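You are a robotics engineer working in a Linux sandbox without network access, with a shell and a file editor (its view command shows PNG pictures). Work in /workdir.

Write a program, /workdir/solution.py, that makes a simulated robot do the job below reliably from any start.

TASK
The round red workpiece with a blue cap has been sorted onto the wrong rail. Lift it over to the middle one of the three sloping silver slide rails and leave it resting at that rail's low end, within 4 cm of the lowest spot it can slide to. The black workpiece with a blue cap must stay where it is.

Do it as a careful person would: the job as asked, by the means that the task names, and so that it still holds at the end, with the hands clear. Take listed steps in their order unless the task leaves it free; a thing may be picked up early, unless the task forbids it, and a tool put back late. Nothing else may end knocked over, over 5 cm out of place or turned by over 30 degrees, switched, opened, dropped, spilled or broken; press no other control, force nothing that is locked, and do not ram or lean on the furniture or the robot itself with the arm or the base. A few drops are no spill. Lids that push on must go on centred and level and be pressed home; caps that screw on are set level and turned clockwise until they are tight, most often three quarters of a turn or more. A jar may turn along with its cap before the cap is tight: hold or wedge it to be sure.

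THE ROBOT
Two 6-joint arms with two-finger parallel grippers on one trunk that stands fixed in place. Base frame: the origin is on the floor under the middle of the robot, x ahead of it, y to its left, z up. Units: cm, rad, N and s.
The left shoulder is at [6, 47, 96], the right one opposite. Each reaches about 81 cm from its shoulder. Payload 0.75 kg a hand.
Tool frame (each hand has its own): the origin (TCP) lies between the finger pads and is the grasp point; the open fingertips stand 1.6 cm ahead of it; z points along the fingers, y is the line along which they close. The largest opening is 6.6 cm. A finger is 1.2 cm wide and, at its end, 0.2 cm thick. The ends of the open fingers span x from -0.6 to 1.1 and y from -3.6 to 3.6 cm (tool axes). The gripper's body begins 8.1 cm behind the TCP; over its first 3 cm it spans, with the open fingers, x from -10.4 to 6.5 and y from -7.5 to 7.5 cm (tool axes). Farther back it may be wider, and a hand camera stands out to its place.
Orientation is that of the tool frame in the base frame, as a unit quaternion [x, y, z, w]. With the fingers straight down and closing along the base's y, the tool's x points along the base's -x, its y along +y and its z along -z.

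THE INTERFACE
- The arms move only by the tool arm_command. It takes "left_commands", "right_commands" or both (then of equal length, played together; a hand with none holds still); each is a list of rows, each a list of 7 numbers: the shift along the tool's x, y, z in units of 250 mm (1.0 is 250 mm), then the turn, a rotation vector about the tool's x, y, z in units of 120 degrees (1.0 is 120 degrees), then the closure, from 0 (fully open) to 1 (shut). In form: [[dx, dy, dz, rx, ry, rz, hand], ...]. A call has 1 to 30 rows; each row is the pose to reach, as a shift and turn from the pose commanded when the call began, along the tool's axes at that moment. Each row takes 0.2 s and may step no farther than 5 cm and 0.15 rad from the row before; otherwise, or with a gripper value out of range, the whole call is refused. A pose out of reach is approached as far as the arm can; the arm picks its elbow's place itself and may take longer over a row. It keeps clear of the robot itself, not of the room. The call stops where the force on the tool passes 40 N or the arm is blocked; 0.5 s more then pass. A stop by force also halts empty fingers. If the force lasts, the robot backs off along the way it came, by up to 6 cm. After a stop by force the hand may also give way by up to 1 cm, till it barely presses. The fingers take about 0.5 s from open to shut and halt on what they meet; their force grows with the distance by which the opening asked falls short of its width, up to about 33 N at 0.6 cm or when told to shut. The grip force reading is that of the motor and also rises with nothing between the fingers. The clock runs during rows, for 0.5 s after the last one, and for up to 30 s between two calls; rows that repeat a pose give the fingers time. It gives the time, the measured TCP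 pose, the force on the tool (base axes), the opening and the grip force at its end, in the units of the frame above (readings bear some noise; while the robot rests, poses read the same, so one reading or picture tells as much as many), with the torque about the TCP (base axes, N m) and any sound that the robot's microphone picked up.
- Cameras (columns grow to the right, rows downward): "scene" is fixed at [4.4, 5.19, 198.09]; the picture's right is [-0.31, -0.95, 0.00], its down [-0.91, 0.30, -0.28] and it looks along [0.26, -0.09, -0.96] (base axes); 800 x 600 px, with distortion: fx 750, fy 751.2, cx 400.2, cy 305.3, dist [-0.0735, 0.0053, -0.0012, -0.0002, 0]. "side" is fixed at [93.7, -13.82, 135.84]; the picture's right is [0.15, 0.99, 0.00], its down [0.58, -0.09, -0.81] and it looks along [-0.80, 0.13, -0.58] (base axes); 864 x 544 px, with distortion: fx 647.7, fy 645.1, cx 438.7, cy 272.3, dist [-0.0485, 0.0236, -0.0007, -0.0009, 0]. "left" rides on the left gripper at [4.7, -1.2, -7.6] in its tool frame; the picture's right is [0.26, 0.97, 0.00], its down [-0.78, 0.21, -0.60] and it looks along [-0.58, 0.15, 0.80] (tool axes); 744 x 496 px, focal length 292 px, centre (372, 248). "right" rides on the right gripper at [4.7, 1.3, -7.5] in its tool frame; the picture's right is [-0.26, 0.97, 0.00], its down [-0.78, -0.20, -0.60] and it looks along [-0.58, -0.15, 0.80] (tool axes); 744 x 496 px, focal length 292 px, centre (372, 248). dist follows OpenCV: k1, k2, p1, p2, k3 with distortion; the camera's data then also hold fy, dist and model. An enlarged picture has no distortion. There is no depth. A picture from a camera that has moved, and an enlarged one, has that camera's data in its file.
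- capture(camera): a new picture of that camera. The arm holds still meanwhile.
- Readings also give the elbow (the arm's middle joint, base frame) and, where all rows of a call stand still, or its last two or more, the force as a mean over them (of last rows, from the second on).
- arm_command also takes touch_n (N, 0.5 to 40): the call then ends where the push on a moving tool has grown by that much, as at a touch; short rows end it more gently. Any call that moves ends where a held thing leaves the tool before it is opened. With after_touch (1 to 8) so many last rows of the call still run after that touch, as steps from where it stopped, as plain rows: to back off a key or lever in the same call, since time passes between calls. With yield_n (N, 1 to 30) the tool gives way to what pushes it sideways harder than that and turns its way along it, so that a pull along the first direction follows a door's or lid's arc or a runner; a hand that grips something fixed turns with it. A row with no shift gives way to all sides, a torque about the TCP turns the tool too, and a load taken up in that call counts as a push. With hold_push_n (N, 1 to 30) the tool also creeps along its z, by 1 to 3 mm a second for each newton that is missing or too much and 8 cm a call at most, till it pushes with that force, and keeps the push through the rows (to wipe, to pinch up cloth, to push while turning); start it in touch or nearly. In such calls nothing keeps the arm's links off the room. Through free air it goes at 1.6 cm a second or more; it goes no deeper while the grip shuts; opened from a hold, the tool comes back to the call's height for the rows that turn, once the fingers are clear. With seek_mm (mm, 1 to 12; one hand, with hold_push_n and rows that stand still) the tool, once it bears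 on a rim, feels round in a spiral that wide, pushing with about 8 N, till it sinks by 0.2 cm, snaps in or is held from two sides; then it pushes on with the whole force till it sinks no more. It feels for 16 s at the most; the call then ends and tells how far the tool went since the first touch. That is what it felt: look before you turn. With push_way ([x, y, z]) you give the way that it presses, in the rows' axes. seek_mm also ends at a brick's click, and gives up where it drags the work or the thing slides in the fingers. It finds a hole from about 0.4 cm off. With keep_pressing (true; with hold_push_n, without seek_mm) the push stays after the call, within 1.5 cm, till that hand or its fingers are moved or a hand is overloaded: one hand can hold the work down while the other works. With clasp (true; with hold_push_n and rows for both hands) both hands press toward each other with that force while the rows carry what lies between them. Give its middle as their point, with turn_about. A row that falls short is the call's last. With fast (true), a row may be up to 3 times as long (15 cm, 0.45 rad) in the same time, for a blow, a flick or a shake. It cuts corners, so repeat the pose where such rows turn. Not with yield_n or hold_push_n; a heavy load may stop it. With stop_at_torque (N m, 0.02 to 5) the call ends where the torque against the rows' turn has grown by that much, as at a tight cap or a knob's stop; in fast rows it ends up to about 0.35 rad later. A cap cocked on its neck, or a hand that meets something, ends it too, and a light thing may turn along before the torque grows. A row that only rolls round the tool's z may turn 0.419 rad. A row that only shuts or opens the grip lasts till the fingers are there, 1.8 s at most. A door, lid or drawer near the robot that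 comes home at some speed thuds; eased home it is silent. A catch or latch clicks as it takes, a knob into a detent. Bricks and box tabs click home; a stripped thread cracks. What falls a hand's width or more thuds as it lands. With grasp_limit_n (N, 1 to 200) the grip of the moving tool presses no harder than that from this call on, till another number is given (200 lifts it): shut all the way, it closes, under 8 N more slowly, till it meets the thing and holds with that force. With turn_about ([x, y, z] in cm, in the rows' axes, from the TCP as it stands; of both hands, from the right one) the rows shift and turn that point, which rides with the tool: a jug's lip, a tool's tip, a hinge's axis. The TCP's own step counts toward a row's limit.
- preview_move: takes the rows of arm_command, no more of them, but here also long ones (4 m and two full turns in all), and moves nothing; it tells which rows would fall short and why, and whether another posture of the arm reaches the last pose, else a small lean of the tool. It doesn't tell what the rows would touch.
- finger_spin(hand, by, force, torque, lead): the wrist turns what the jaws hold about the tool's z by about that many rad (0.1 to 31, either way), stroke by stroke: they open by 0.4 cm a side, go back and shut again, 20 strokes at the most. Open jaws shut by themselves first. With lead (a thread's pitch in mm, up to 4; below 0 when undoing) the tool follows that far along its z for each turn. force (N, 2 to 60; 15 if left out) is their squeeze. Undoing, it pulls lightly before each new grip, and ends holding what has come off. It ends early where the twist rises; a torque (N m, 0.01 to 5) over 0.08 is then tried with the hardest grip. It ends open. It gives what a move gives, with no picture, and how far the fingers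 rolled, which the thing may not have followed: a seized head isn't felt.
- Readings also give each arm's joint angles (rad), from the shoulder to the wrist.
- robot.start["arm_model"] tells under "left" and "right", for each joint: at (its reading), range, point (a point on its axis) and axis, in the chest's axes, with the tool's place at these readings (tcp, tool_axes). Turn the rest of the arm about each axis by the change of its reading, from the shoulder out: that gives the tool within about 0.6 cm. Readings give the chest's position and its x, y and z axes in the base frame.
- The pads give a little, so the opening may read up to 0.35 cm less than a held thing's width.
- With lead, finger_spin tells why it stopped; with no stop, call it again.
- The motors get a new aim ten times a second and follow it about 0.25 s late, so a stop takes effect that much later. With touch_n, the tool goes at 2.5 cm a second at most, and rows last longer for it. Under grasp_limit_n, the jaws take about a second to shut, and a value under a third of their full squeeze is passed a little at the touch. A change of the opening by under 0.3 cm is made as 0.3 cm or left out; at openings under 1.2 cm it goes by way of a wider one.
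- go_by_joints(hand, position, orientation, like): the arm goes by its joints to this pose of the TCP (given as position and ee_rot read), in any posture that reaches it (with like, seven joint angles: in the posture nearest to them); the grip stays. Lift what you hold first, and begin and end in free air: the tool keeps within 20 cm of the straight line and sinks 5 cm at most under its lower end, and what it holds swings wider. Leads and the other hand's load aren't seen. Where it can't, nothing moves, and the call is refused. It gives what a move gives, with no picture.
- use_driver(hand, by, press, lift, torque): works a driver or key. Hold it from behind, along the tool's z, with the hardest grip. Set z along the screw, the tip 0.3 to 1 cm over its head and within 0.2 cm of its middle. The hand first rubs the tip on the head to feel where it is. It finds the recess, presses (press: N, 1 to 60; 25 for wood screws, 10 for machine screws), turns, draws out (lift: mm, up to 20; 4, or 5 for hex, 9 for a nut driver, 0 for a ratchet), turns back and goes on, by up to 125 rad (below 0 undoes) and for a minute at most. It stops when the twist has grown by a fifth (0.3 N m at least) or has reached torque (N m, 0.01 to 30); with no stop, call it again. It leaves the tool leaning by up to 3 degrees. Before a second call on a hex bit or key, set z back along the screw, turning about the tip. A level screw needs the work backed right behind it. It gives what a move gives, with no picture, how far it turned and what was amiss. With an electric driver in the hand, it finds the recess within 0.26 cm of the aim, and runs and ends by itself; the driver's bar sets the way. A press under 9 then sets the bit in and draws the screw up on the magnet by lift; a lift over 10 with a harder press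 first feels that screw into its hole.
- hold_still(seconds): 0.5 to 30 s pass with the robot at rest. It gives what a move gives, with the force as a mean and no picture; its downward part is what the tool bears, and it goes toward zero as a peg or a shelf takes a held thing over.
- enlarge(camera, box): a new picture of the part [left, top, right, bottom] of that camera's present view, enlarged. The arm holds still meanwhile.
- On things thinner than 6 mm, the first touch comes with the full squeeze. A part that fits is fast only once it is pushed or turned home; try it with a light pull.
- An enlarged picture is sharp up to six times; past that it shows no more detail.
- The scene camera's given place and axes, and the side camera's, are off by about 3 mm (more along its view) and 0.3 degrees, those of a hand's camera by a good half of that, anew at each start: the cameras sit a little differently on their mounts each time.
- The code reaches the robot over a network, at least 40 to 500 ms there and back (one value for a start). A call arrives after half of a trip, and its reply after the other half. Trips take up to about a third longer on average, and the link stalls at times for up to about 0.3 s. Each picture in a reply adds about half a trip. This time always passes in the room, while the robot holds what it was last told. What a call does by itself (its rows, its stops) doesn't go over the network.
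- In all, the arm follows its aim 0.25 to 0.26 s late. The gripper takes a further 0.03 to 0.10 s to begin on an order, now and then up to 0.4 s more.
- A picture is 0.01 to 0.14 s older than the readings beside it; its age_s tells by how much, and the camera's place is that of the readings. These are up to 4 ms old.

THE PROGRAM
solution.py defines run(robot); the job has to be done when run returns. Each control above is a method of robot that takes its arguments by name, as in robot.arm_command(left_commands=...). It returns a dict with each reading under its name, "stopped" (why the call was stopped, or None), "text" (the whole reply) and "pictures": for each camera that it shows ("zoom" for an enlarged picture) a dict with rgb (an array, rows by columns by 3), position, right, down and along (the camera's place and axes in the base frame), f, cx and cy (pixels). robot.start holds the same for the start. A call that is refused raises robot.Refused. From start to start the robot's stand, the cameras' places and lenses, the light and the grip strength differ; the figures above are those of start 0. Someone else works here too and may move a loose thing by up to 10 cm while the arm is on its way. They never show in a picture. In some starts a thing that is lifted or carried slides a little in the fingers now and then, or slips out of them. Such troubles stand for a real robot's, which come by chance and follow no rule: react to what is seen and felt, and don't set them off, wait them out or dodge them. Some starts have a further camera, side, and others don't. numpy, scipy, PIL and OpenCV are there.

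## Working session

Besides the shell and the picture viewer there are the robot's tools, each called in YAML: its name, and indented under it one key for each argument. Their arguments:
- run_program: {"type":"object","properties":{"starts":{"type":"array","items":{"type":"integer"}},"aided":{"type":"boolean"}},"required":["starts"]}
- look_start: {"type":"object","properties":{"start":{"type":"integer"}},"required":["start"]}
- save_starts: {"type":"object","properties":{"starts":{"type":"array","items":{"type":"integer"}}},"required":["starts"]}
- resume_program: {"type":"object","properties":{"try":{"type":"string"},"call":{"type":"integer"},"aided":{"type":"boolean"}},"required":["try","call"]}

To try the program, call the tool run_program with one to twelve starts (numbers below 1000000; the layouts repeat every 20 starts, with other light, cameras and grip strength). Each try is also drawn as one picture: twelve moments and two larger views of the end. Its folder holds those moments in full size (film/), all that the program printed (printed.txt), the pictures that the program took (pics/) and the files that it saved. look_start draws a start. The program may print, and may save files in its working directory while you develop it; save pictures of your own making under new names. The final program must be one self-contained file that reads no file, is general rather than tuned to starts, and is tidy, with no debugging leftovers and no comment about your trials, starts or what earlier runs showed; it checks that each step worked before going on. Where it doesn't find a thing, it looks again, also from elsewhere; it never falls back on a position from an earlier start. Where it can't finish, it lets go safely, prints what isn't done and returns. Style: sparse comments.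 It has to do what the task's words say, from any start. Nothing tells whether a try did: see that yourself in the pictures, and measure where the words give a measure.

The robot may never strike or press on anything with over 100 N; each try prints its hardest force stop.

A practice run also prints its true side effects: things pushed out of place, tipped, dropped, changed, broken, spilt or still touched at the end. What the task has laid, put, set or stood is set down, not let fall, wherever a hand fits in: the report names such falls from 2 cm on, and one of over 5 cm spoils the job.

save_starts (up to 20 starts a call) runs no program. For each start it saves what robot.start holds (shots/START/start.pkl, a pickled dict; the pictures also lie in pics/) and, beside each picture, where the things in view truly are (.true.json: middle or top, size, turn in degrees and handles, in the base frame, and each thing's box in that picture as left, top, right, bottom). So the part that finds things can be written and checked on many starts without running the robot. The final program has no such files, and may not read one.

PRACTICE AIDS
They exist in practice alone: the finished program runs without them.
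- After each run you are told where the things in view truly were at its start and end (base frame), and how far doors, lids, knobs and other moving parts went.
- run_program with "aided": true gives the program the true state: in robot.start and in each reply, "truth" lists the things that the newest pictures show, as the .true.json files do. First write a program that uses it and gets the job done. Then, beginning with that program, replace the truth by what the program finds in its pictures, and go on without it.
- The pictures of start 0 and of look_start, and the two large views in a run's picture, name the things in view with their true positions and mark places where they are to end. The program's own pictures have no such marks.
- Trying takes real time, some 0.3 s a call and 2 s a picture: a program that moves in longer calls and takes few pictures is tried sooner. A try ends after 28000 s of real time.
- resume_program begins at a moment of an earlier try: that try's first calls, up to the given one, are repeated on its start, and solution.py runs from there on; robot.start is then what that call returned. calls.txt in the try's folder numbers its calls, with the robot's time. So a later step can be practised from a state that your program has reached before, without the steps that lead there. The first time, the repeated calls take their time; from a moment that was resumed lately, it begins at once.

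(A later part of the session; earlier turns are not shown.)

View /workdir/dev/m0.jpg

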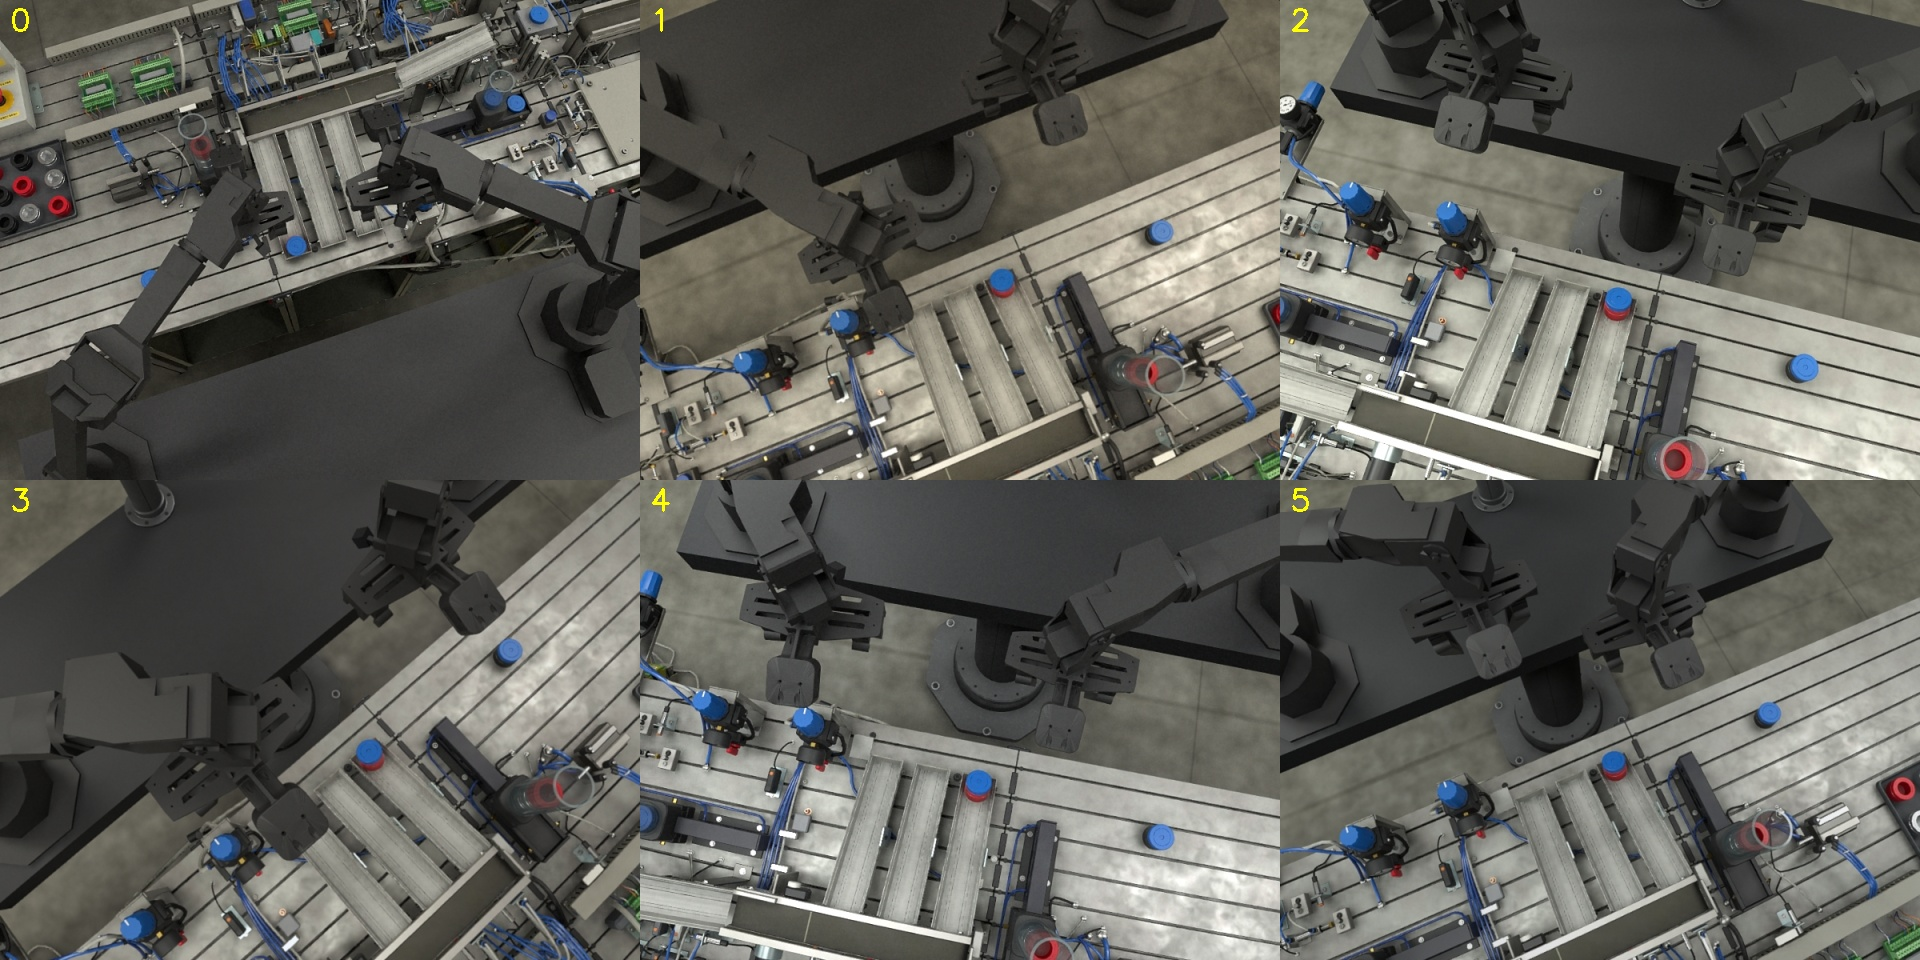

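View /workdir/dev/m1.jpg

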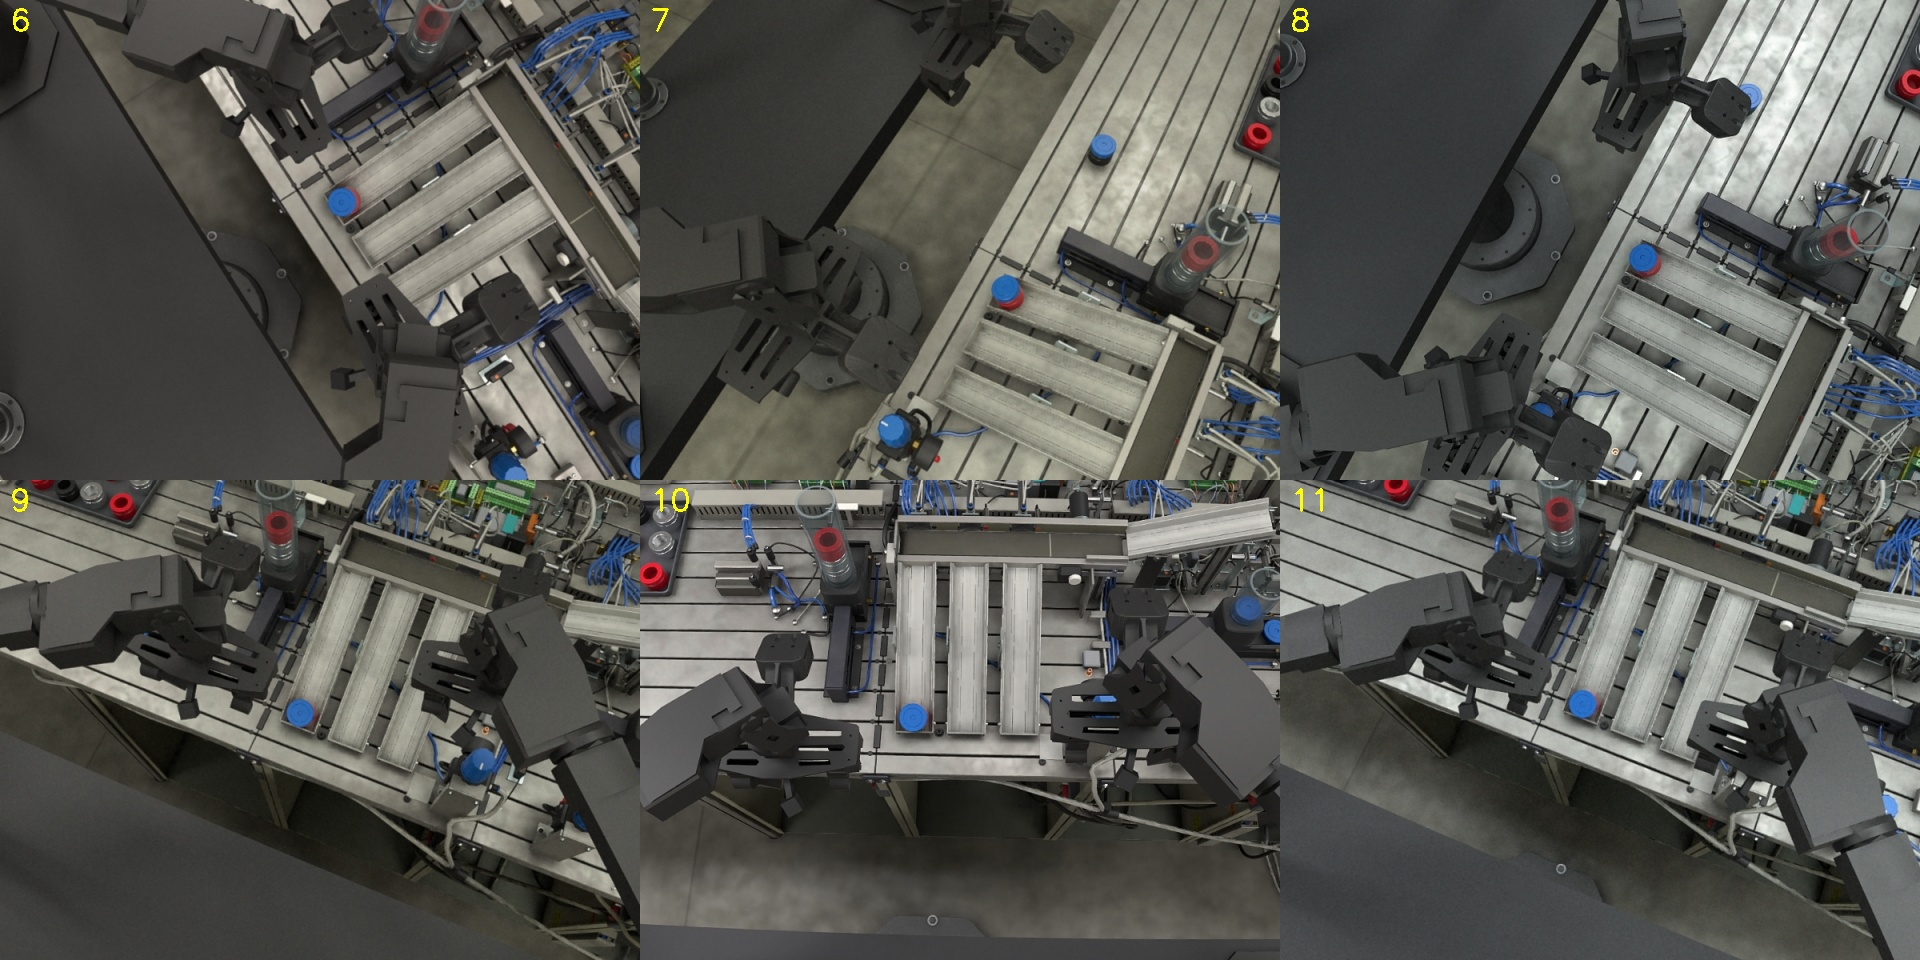

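View /workdir/dev/m2.jpg

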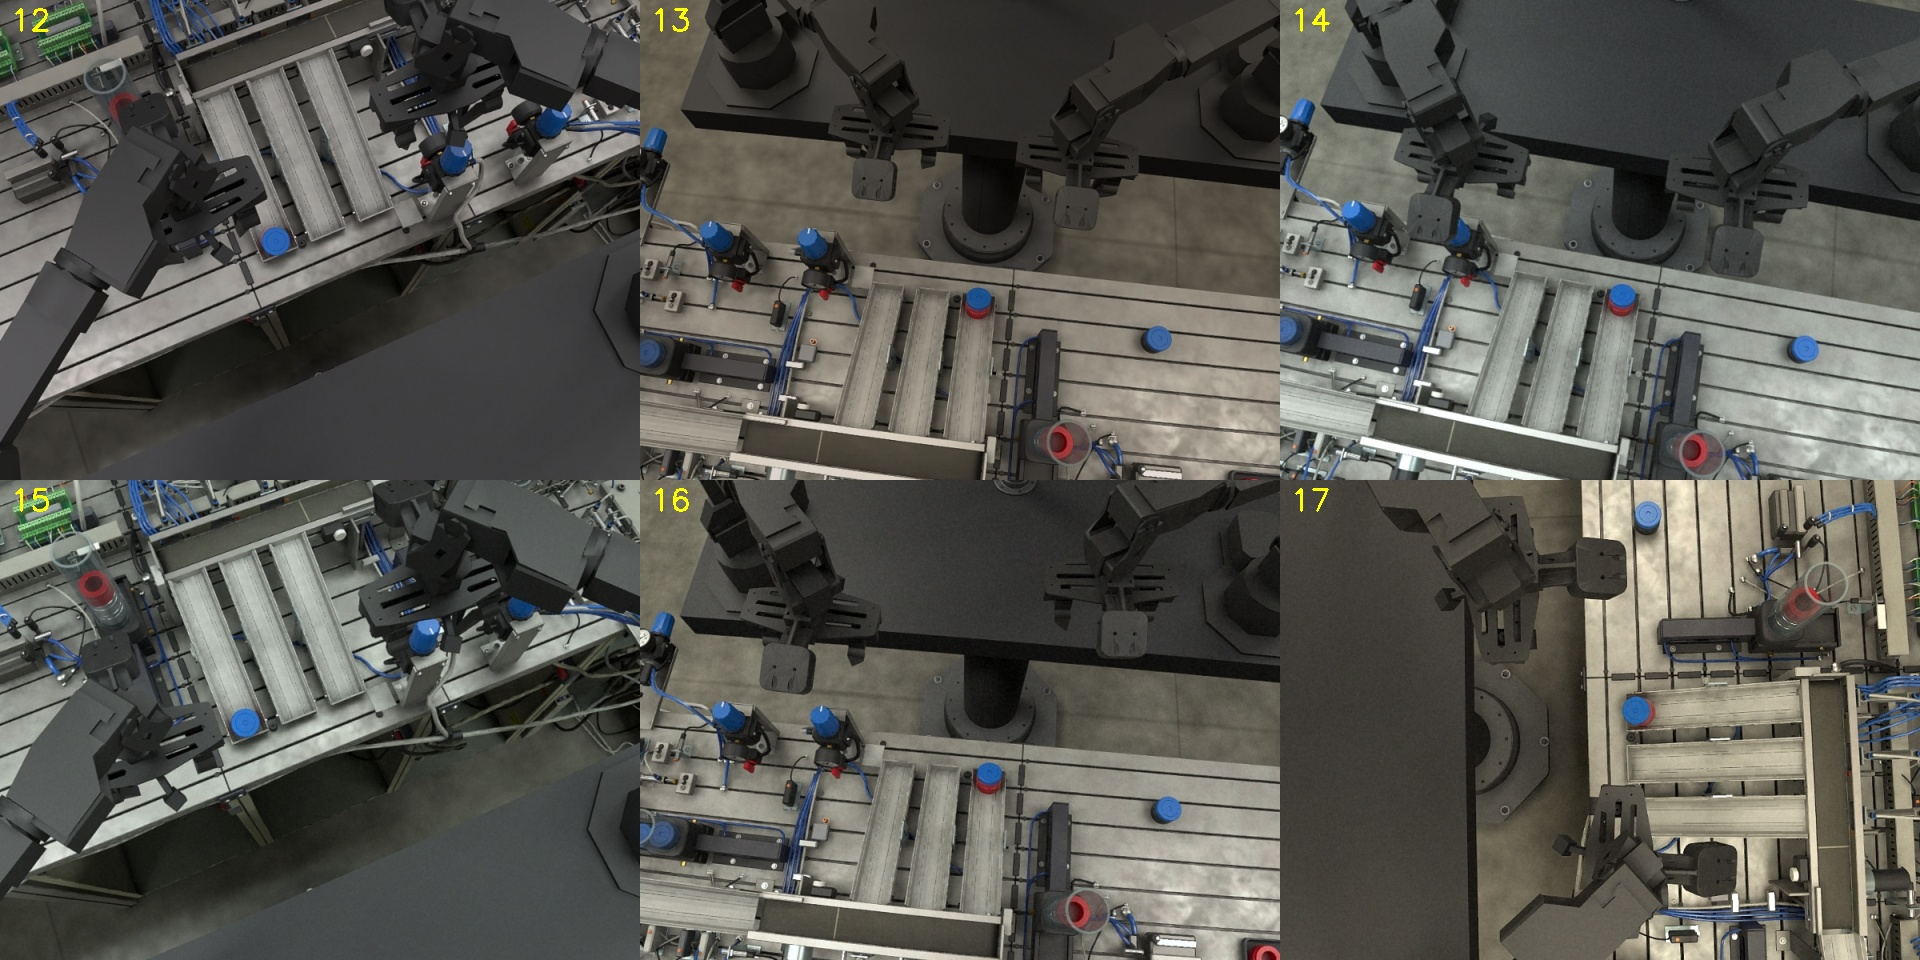

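```bash
cd /workdir; cat > dev/base.py <<'E'
import numpy as np, cv2, pickle
from scipy.spatial.transform import Rotation as Rot

def tool_axes(tilt, yaw=0.0):
    down = np.array([[-1., 0, 0], [0, 1, 0], [0, 0, -1]])
    return Rot.from_euler('z', yaw).as_matrix() @ Rot.from_euler('y', -tilt).as_matrix() @ down

class Arm:
    def __init__(s, robot, hand):
        s.robot, s.hand, s.last, s.grip = robot, hand, robot.start, 0.0
    @property
    def p(s): return np.array(s.last[s.hand + '_position'], float)
    @property
    def R(s): return Rot.from_quat(s.last[s.hand + '_ee_rot']).as_matrix()
    def rows(s, d, rv, step=3.0, hold=0):
        n = int(max(1, np.ceil(np.linalg.norm(d) / step), np.ceil(np.linalg.norm(rv) / 0.1)))
        f = list(np.arange(1, n + 1) / n) + [1.0] * hold
        return [[*map(float, d * k / 25), *map(float, rv * k / np.radians(120)), s.grip] for k in f]
    def shift(s, d, rv=np.zeros(3), step=3.0, hold=0, **kw):
        s.last = s.robot.arm_command(**{s.hand + '_commands': s.rows(np.array(d, float), np.array(rv, float), step, hold)}, **kw)
        return s.last
    def goto(s, p, R, **kw):
        r = s.shift(s.R.T @ (p - s.p), Rot.from_matrix(s.R.T @ R).as_rotvec(), **kw)
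        print('goto', np.round(p, 2), 'err', np.round(s.p - p, 2), np.round(np.degrees(Rot.from_matrix(R.T @ s.R).as_rotvec()), 1), r['stopped'], r[s.hand + '_force'], r['time'])
        return r

def project(c, P):
    Q = (np.atleast_2d(P) - c['position']) @ np.array([c['right'], c['down'], c['along']]).T
    x, y = Q[:, 0] / Q[:, 2], Q[:, 1] / Q[:, 2]
    if c.get('dist') is not None:
        k1, k2, p1, p2, k3 = c['dist']; r2 = x * x + y * y
        k = 1 + r2 * (k1 + r2 * (k2 + r2 * k3))
        x, y = x * k + 2 * p1 * x * y + p2 * (r2 + 2 * x * x), y * k + p1 * (r2 + 2 * y * y) + 2 * p2 * x * y
    return np.c_[c['cx'] + c['f'] * x, c['cy'] + c.get('fy', c['f']) * y]
E
cat dev/base.py > solution.py; cat >> solution.py <<'E'

def run(robot):
    s = robot.start
    log = []
    tr = s['truth']
    print(type(tr))
    th = tr['things'] if isinstance(tr, dict) else tr
    W = np.array([t['centre'] for t in th if t['name'] == 'capped workpiece' and t['tilt'] > 5][0])
    def zoom(cam, P, half):
        u, v = project(s['pictures'][cam], P)[0]
        r = robot.enlarge(camera=cam, box=[int(u - half), int(v - half * .7), int(u + half), int(v + half * .7)])
        log.append(r)
    L = Arm(robot, 'left'); A = Arm(robot, 'right')
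    L.goto(np.array([28, 25, 108.]), tool_axes(0)); print(L.last['text']); print(list(L.last['pictures']))
    A.last = L.last
    zoom('scene', W + [0, -4, 0], 70); zoom('side', W + [0, -4, 0], 75)
    t = np.radians(21); R = tool_axes(t); n = -R[:, 2]
    for off, dy in ((16, -7.6), (16, -7.6), (10, -7.6), (6, -7.6), (4, -7.6), (10, -7.6), (10, 0), (10, 0), (6, 0)):
        log.append(A.goto(W + n * off + [0, dy, 0], R))
        if 'right' not in log[-1].get('pictures', {}): log.append(robot.capture(camera='right'))
    pickle.dump(log, open('log.pkl', 'wb'))
E
```

```text
(no output)
```

run_program:
  starts: [2]
  aided: true

```text
start 2: the program ran to its end; ended at 12 s after 21 calls; force stops 0; side effects: none; picture: runs/002_start2/film.png
truly, at the start (base frame, cm): capped workpiece middle [42.8, -0.6, 81.3], turned -90.0 degrees; second slide rail top [52.3, -8.2, 83.6], turned -90.0 degrees; sorter air pressure knob middle [39.9, -25.3, 95.1], turned to 1440.0 degrees (shut 0.0, open 2400.0); cap middle [42.2, -0.6, 82.8], turned -90.0 degrees; cap middle [45.0, 29.0, 81.3], turned -90.0 degrees; workpiece magazine pusher middle [55.5, 11.0, 82.2], slid to 0.0 (shut 0.0, open 8.0); capped workpiece middle [45.0, 29.0, 79.7], turned -90.0 degrees; cap feeder air pressure knob middle [40.0, -40.5, 93.6], turned to 1440.0 degrees (shut 0.0, open 2400.0); sorter air valve middle [44.3, -25.3, 83.6], turned to 90.0 degrees (shut 0.0, open 90.0); workpiece middle [62.7, 11.0, 94.7], turned 25.0 degrees; workpiece middle [62.7, 11.0, 92.2], turned 2.0 degrees; workpiece middle [62.7, 11.0, 89.7], turned -21.0 degrees; workpiece middle [62.7, 11.0, 87.2], turned -44.0 degrees; cap feeder air valve middle [44.4, -40.5, 82.1], turned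 to 90.0 degrees (shut 0.0, open 90.0); first belt pusher middle [70.9, -0.6, 90.4], slid to 0.0 (shut 0.0, open 6.2); second belt pusher middle [70.9, -8.2, 90.4], slid to 0.0 (shut 0.0, open 6.2)
truly, at the end (base frame, cm): capped workpiece middle [42.8, -0.6, 81.3], turned -90.0 degrees; second slide rail top [52.3, -8.2, 83.6], turned -90.0 degrees; cap middle [42.2, -0.6, 82.8], turned -90.0 degrees; workpiece magazine pusher middle [55.5, 11.0, 82.2], slid to 0.0 (shut 0.0, open 8.0); workpiece middle [62.7, 11.0, 87.2], turned -44.0 degrees; workpiece middle [62.7, 11.0, 89.7], turned -21.0 degrees; workpiece middle [62.7, 11.0, 92.2], turned 2.0 degrees; workpiece middle [62.7, 11.0, 94.7], turned 25.0 degrees; sorter air valve middle [44.3, -25.3, 83.6], turned to 90.0 degrees (shut 0.0, open 90.0); sorter air pressure knob middle [39.9, -25.3, 95.1], turned to 1440.0 degrees (shut 0.0, open 2400.0); cap middle [45.0, 29.0, 81.3], turned -90.0 degrees; capped workpiece middle [45.0, 29.0, 79.7], turned -90.0 degrees; first belt pusher middle [70.9, -0.6, 90.4], slid to 0.0 (shut 0.0, open 6.2); second belt pusher middle [70.9, -8.2, 90.4], slid to 0.0 (shut 0.0, open 6.2); third belt pusher middle [70.9, -15.9, 90.4], slid to 0.0 (shut 0.0, open 6.2); cap feeder air pressure knob middle [40.0, -40.5, 93.6], turned to 1440.0 degrees (shut 0.0, open 2400.0)
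truly, parts that move: sorter air pressure knob turns from 0 (shut) to 2400 (open) degrees: 1440 at the start, 1440 to 1440 on the way, 1440 at the end; workpiece magazine pusher slides from 0 (shut) to 80 (open) mm: 0 at the start, 0 to 0 on the way, 0 at the end; cap feeder air pressure knob turns from 0 (shut) to 2400 (open) degrees: 1440 at the start, 1440 to 1440 on the way, 1440 at the end; sorter air valve turns from 0 (shut) to 90 (open) degrees: 90 at the start, 90 to 90 on the way, 90 at the end; cap feeder air valve turns from 0 (shut) to 90 (open) degrees: 90 at the start, 90 to 90 on the way, 90 at the end; first belt pusher slides from 0 (shut) to 62 (open) mm: 0 at the start, 0 to 0 on the way, 0 at the end; second belt pusher slides from 0 (shut) to 62 (open) mm: 0 at the start, 0 to 0 on the way, 0 at the end; third belt pusher slides from 0 (shut) to 62 (open) mm: 0 at the start, 0 to 0 on the way, 0 at the end
<class 'list'>
goto [ 28.  25. 108.] err [ 0.25  0.03 -0.32] [-0.2  0.3  0.1] None [9.4, -9.8, 4.1] 1.8
time: 1.8
left_position: [28.25, 25.03, 107.68]
left_ee_rot: [0.001, 1.0, 0.002, -0.003]
left_force: [9.4, -9.8, 4.1]
left_wrist_torque: [-0.19, -0.26, 0.07]
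left_gripper_width: 6.61
left_finger_force: 0.0
left_joint angles: [0.778, -0.15, 0.0, 1.684, 0.002, 1.614, 0.777]
left_elbow: [7.0, 45.99, 126.61]
right_position: [30.43, -18.02, 107.82]
right_ee_rot: [0.0, 1.0, -0.003, -0.003]
right_force: [-0.7, -3.0, -1.8]
right_wrist_torque: [0.09, 0.05, 0.01]
right_gripper_width: 6.61
right_finger_force: 0.1
right_joint angles: [0.869, 0.075, 0.0, 1.419, 0.0, 1.658, 0.867]
right_elbow: [11.31, -40.71, 125.49]
left joints allow a turn about the tool's z of: [3.84, -2.269]
chest position: [0.0, -0.01, 96.01]
chest axes: [[1.0, 0.0, 0.0], [0.0, 1.0, 0.0], [0.0, 0.0, 1.0]]
[]
goto [37.07 -8.2  96.24] err [-0.21 -0.39  0.21] [0.1 0.5 0.1] None [-8.1, -14.3, -2.3] 3.8
goto [37.07 -8.2  96.24] err [ 0.01  0.07 -0.01] [ 0.1 -0.2 -0.2] None [-7.8, -14.4, -0.8] 4.6
goto [39.22 -8.2  90.64] err [0.17 0.46 0.69] [-0.5 -0.7  0.2] None [0.3, 2.0, 6.3] 5.7
goto [40.65 -8.2  86.9 ] err [ 0.1   0.   -0.25] [-0.1  0.3  0.1] None [0.3, 1.1, 5.1] 6.7
goto [41.37 -8.2  85.03] err [-0.06 -0.07  0.01] [-0.1  0.   0. ] None [1.5, 3.0, 4.2] 7.6
goto [39.22 -8.2  90.64] err [ 0.11 -0.46 -1.9 ] [ 1.3  0.6 -0.4] None [10.5, 13.4, -4.4] 8.7
goto [39.22 -0.6  90.64] err [-0.13 -0.2   1.33] [-0.5 -0.6 -0. ] None [-9.4, -17.9, -2.0] 9.9
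goto [39.22 -0.6  90.64] err [-0.05  0.35  0.11] [-0.2  0.   0. ] None [-12.1, -19.2, -2.8] 11.0
goto [40.65 -0.6  86.9 ] err [-0.12  0.48  0.48] [-0.7  0.   0.1] None [1.6, 3.2, 5.0] 12.0
```

```bash
cd /workdir; ls runs/002_start2 runs/002_start2/pics; cat runs/002_start2/calls.txt | head -30
```

```text
runs/002_start2:
calls.txt
film
film.png
log.pkl
pics
printed.txt
solution.py

runs/002_start2/pics:
000_left.json
000_left.png
000_right.json
000_right.png
000_scene.json
000_scene.png
000_side.json
000_side.png
002_zoom.json
002_zoom.png
003_zoom.json
003_zoom.png
005_right.json
005_right.png
007_right.json
007_right.png
010_right.json
010_right.png
012_right.json
012_right.png
014_right.json
014_right.png
016_right.json
016_right.png
018_right.json
018_right.png
021_right.json
021_right.png
023_right.json
023_right.png
1 1.8 s arm_command
2 1.9 s enlarge
3 2.0 s enlarge
4 3.8 s arm_command
5 3.8 s capture
6 4.6 s arm_command
7 4.7 s capture
8 5.7 s arm_command
9 5.7 s capture
10 6.7 s arm_command
11 6.8 s capture
12 7.6 s arm_command
13 7.7 s capture
14 8.7 s arm_command
15 8.8 s capture
16 9.9 s arm_command
17 10.0 s capture
18 11.0 s arm_command
19 11.0 s capture
20 12.0 s arm_command
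21 12.1 s capture
```

View /workdir/runs/002_start2/pics/002_zoom.png

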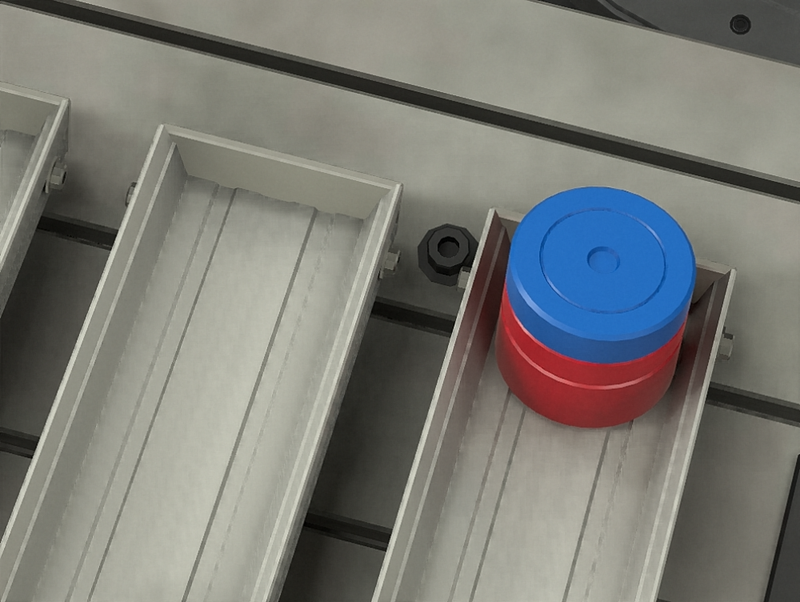

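View /workdir/runs/002_start2/pics/003_zoom.png

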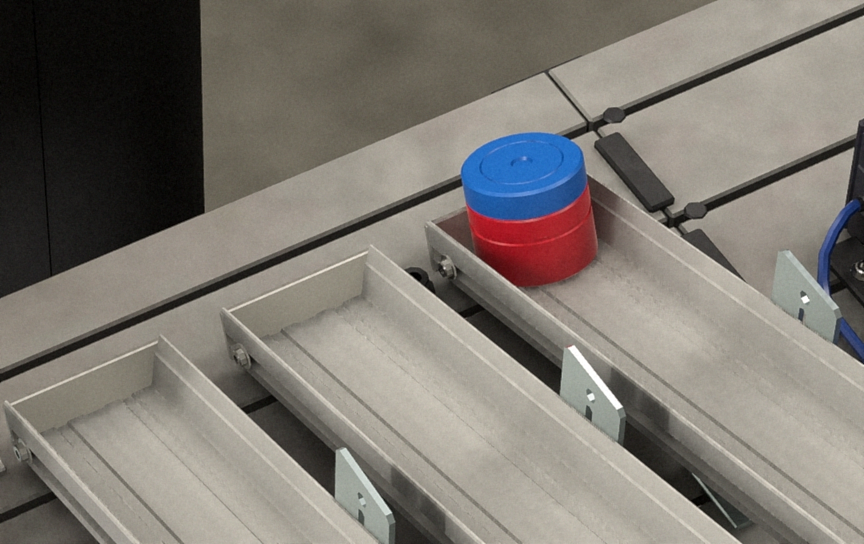

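```bash
cd /workdir; cat > dev/mont.py <<'E'
import sys, cv2, numpy as np
out, cols, w = sys.argv[1], int(sys.argv[2]), int(sys.argv[3])
ims=[]
for f in sys.argv[4:]:
    im=cv2.imread(f); h=int(w*2/3)
    k=min(w/im.shape[1],h/im.shape[0]); im=cv2.resize(im,None,fx=k,fy=k,interpolation=cv2.INTER_AREA)
    c=np.zeros((h,w,3),np.uint8); c[:im.shape[0],:im.shape[1]]=im[:h,:w]
    p=f.split('/'); cv2.putText(c,(p[1] if len(p)>2 else '')+' '+p[-1][:-4],(5,18),0,.55,(0,255,255),1); ims.append(c)
while len(ims)%cols: ims.append(ims[0]*0)
cv2.imwrite(out,np.vstack([np.hstack(ims[i:i+cols]) for i in range(0,len(ims),cols)]))
E
P=runs/002_start2/pics; python3 dev/mont.py dev/m.jpg 2 744 $P/007_right.png $P/010_right.png $P/012_right.png $P/014_right.png $P/021_right.png $P/023_right.png
```

```text
(no output)
```

View /workdir/dev/m.jpg

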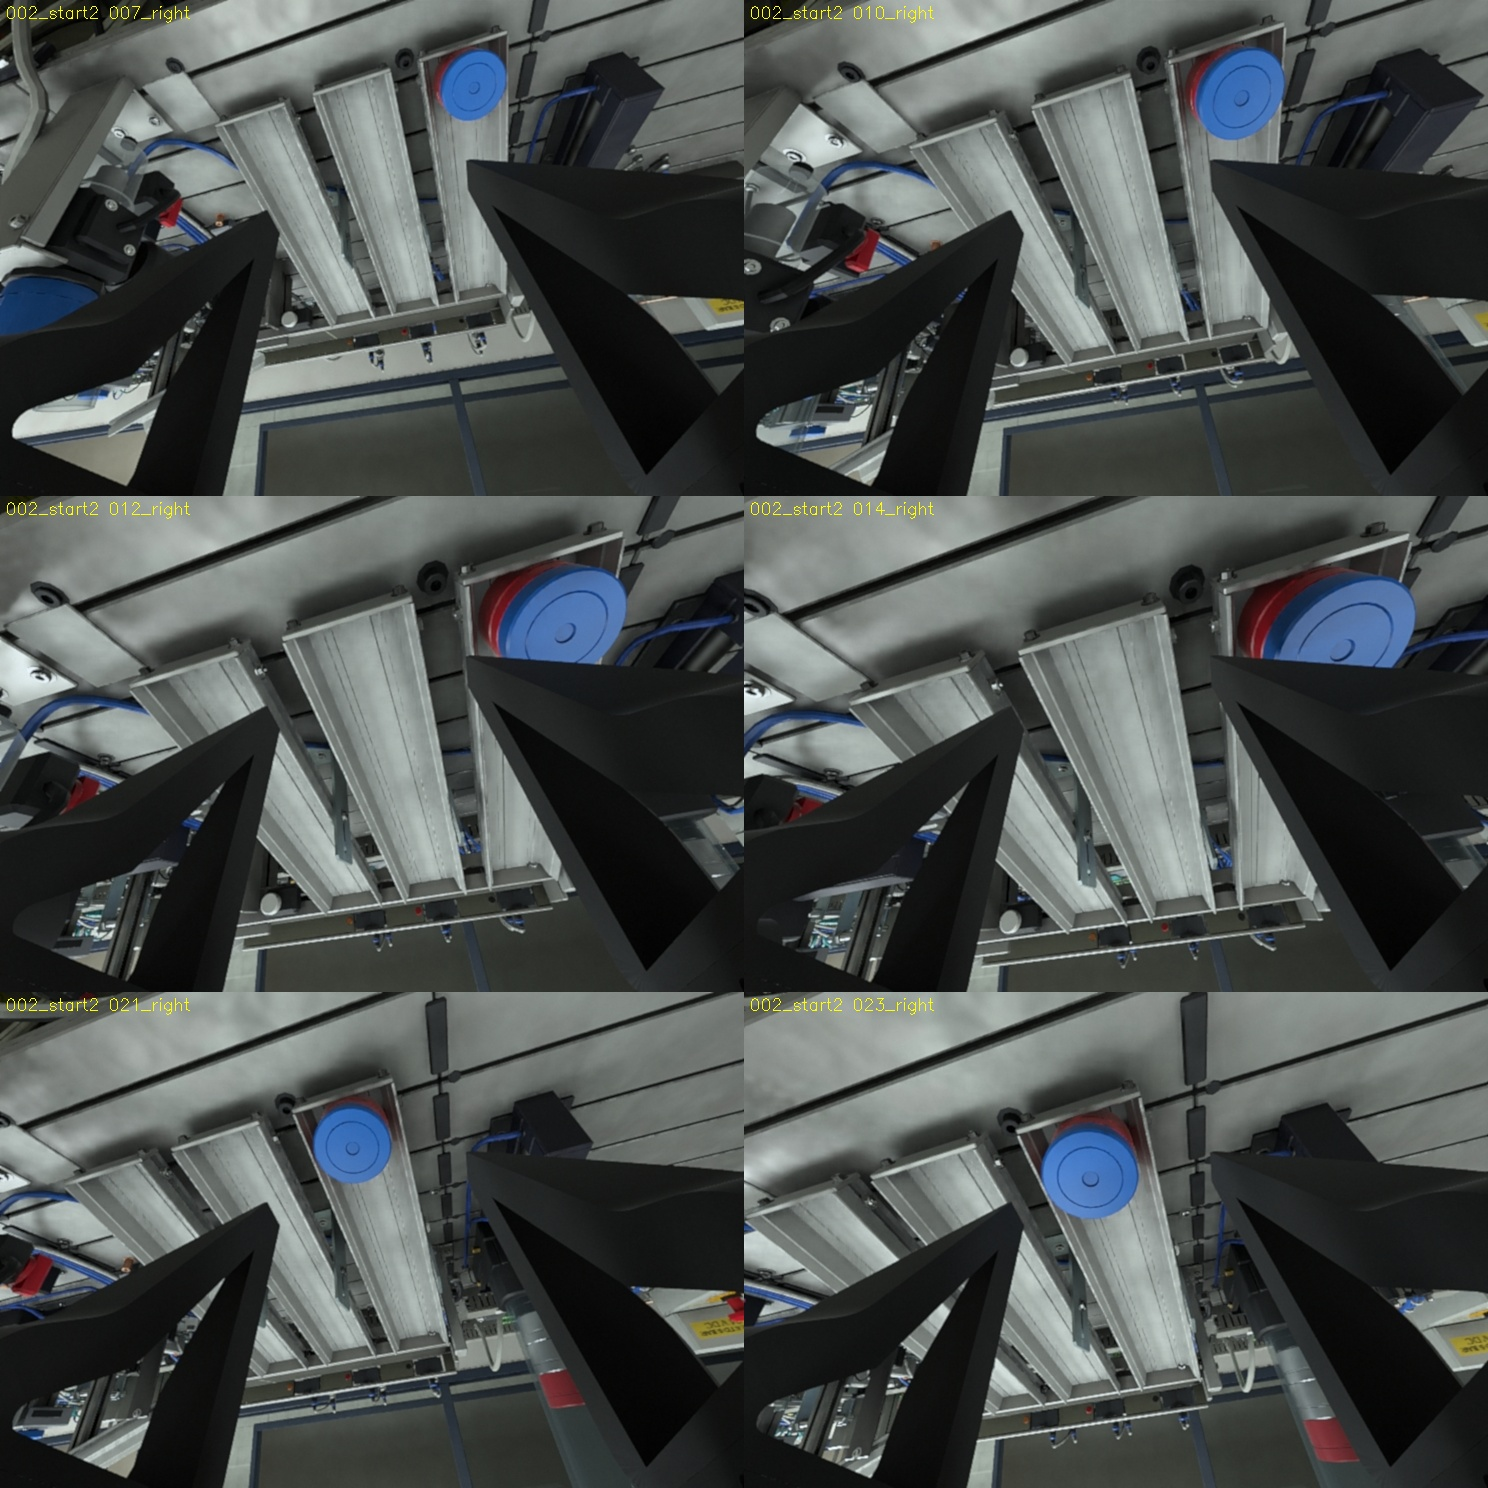

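```bash
cd /workdir; cat > dev/meas.py <<'E'
import sys; sys.path.insert(0,'dev')
from base import *
log=pickle.load(open('runs/002_start2/log.pkl','rb'))
a=log[0]['pictures']['zoom']; b=log[1]['pictures']['zoom']
print({k:v for k,v in a.items() if k!='rgb'}, a['rgb'].shape)
print(log[0]['text'][:300]); print(log[3].keys())
def ray(c,p):
    d=c['along']+c['right']*(p[0]-c['cx'])/c['f']+c['down']*(p[1]-c['cy'])/c.get('fy',c['f']); return d/np.linalg.norm(d)
def tri(p,q):
    A=0;B=0
    for c,u in((a,p),(b,q)):
        d=ray(c,u);M=np.eye(3)-np.outer(d,d);A=A+M;B=B+M@c['position']
    X=np.linalg.solve(A,B); return X, np.linalg.norm(project(a,X)-p)
t=np.radians(21);F=np.array([[np.cos(t),0,np.sin(t)],[0,1,0],[-np.sin(t),0,np.cos(t)]])
C,_=tri((602,260),(522,160));print('cap top',C,_)
for n,p,q in [('mid outer R',(162,125),(221,309)),('mid outer L',(403,185),(372,245)),('third outer L',(69,99),(160,336)),('first outer R',(492,208),(427,221)),('mid floor L',(364,219),(365,295))]:
    X,e=tri(p,q);print(n,X.round(2),(F@(X-C)+[0,0,3.5]).round(2),round(e,1))
E
python3 dev/meas.py; python3 - <<'E'
import cv2
a=cv2.imread('/workdir/runs/002_start2/pics/002_zoom.png')[100:300,110:430]
b=cv2.imread('/workdir/runs/002_start2/pics/003_zoom.png')[220:420,190:510]
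import numpy as np
cv2.imwrite('/workdir/dev/m.jpg',np.vstack([cv2.resize(x,None,fx=3,fy=3,interpolation=cv2.INTER_CUBIC) for x in (a,b)]))
E
```

```text
{'position': array([ 63.18,   2.23, 163.79]), 'right': array([-0.254 ,  0.9672,  0.    ]), 'down': array([ 0.9046,  0.2376, -0.3538]), 'along': array([-0.3422, -0.0899, -0.9353]), 'f': 3916.5, 'cx': 469.7, 'cy': -119.6, 'age_s': 0.073} (602, 800, 3)
5.69 times; it has an f, cx and cy of its own
dict_keys(['stopped', 'text', 'taken', 'truth', 'pictures'])
cap top [41.36462635 -0.57206649 83.21173168] 2.8824046794163474
mid outer R [ 40.06 -10.91  80.4 ] [ -2.23 -10.33   1.34] 1.3
mid outer L [40.06 -5.34 80.4 ] [-2.23 -4.77  1.35] 2.6
third outer L [ 39.98 -13.09  80.28] [ -2.34 -12.52   1.26] 2.1
first outer R [40.1  -3.3  80.49] [-2.15 -2.72  1.42] 2.9
mid floor L [40.73 -6.06 79.06] [-2.08 -5.48 -0.15] 6.1
```

View /workdir/dev/m.jpg

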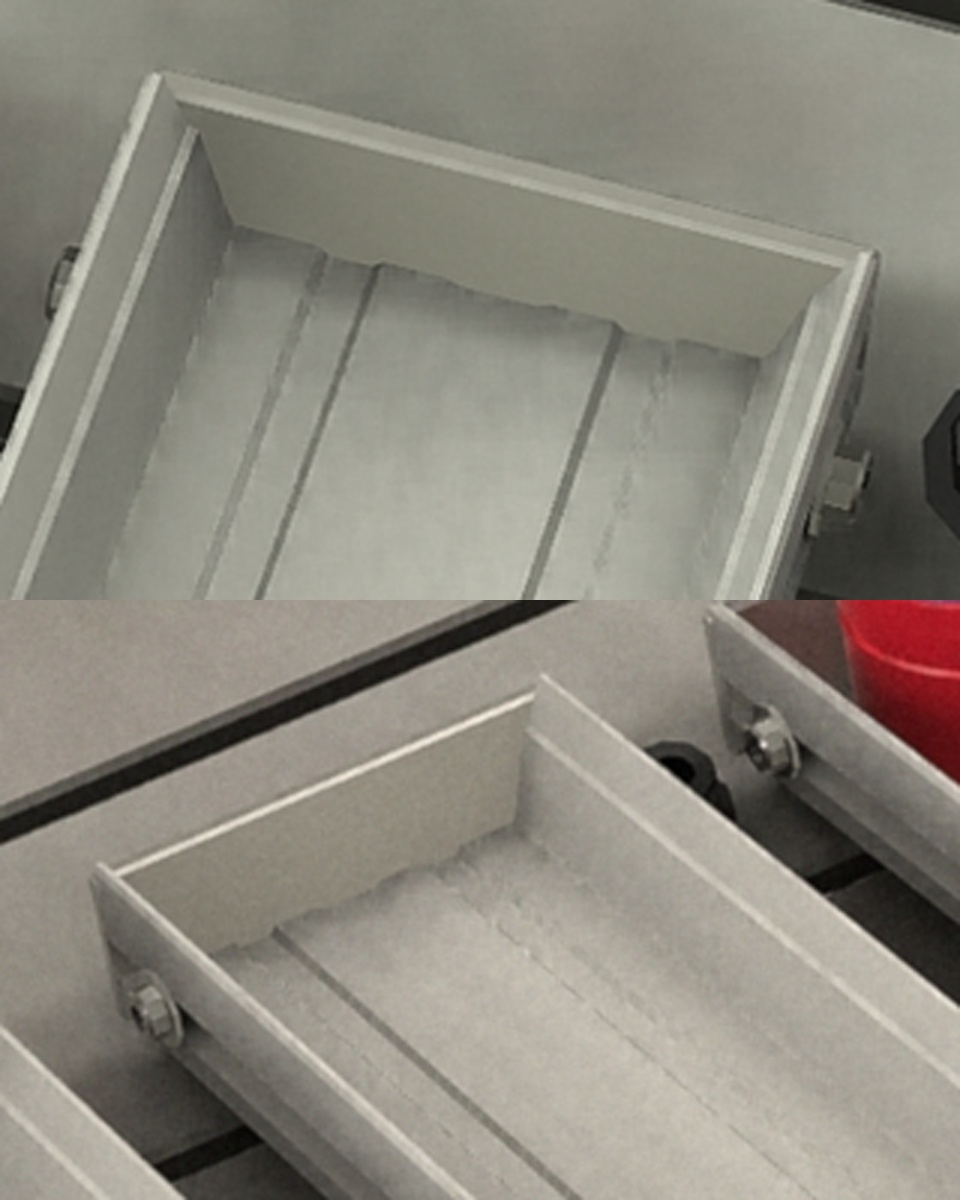

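```bash
cd /workdir; cat > dev/rect.py <<'E'
import sys,json; sys.path.insert(0,'dev')
from base import *
t=np.radians(21);F=np.array([[np.cos(t),0,np.sin(t)],[0,1,0],[-np.sin(t),0,np.cos(t)]])
out=[]
for i in (2,10,7,17,4,15):
    s=pickle.load(open(f'shots/{i}/start.pkl','rb')); c=s['pictures']['scene']
    W=np.array([x['centre'] for x in json.load(open(f'shots/{i}/pics/000_scene.true.json'))['things'] if x['name']=='capped workpiece' and x['tilt']>5][0])
    O=W-1.25*F[2]+[0,-7.63,0]-2.23*F[0]
    u,v=np.meshgrid(np.arange(-3,30,.05),np.arange(-13,13,.05),indexing='ij')
    P=O+u[...,None]*F[0]+v[...,None]*F[1]+1.35*F[2]
    m=project(c,P.reshape(-1,3)).reshape(*u.shape,2).astype(np.float32)
    im=cv2.remap(c['rgb'],m[...,0],m[...,1],cv2.INTER_CUBIC)[...,::-1].copy()
    for k in range(0,30,2): cv2.line(im,(0,(k+3)*20),(10,(k+3)*20),(0,255,255)); cv2.putText(im,str(k),(12,(k+3)*20+4),0,.4,(0,255,255))
    out.append(im)
cv2.imwrite('dev/m.jpg',np.vstack([np.hstack(out[:3]),np.hstack(out[3:])]))
E
python3 dev/rect.py
cat dev/base.py > solution.py; cat >> solution.py <<'E'

def run(robot):
    s = robot.start
    log = [{k: v for k, v in s.items()}]
    th = s['truth']
    W = np.array([t['centre'] for t in th if t['name'] == 'capped workpiece' and t['tilt'] > 5][0])
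    L = Arm(robot, 'left'); A = Arm(robot, 'right')
    L.goto(np.array([28, 25, 108.]), tool_axes(0))
    A.last = L.last
    pc, Rc = A.p, A.R
    t = np.radians(21); R = tool_axes(t); n = -R[:, 2]
    rng = np.random.default_rng(0)
    def cmd(p, Rn, pic):
        nonlocal pc, Rc
        r = A.shift(Rc.T @ (p - pc), Rot.from_matrix(Rc.T @ Rn).as_rotvec())
        pc, Rc = p, Rn
        r = dict(r, pc=pc, Rc=Rc)
        if pic: r['pictures'] = robot.capture(camera='right')['pictures']
        log.append(r)
    cmd(A.p * [1, 1, 0] + [0, 0, 108], Rc, False)
    cmd(W + n * 24 + [0, -7.6, 0], R, True)
    cmd(W + n * 16 + [0, -7.6, 0], R, True)
    cmd(W + n * 16, R, True)
    for k in range(36):
        if k % 4 == 0: c = W + n * rng.uniform(7.5, 11) + [0, rng.choice([0, -7.6, -3.8]), 0]
        cmd(c + rng.uniform(-1, 1, 3), R @ Rot.from_rotvec(rng.uniform(-.03, .03, 3)).as_matrix(), k % 2 == 0)
    pickle.dump(log, open('log.pkl', 'wb'))
E
```

```text
(no output)
```

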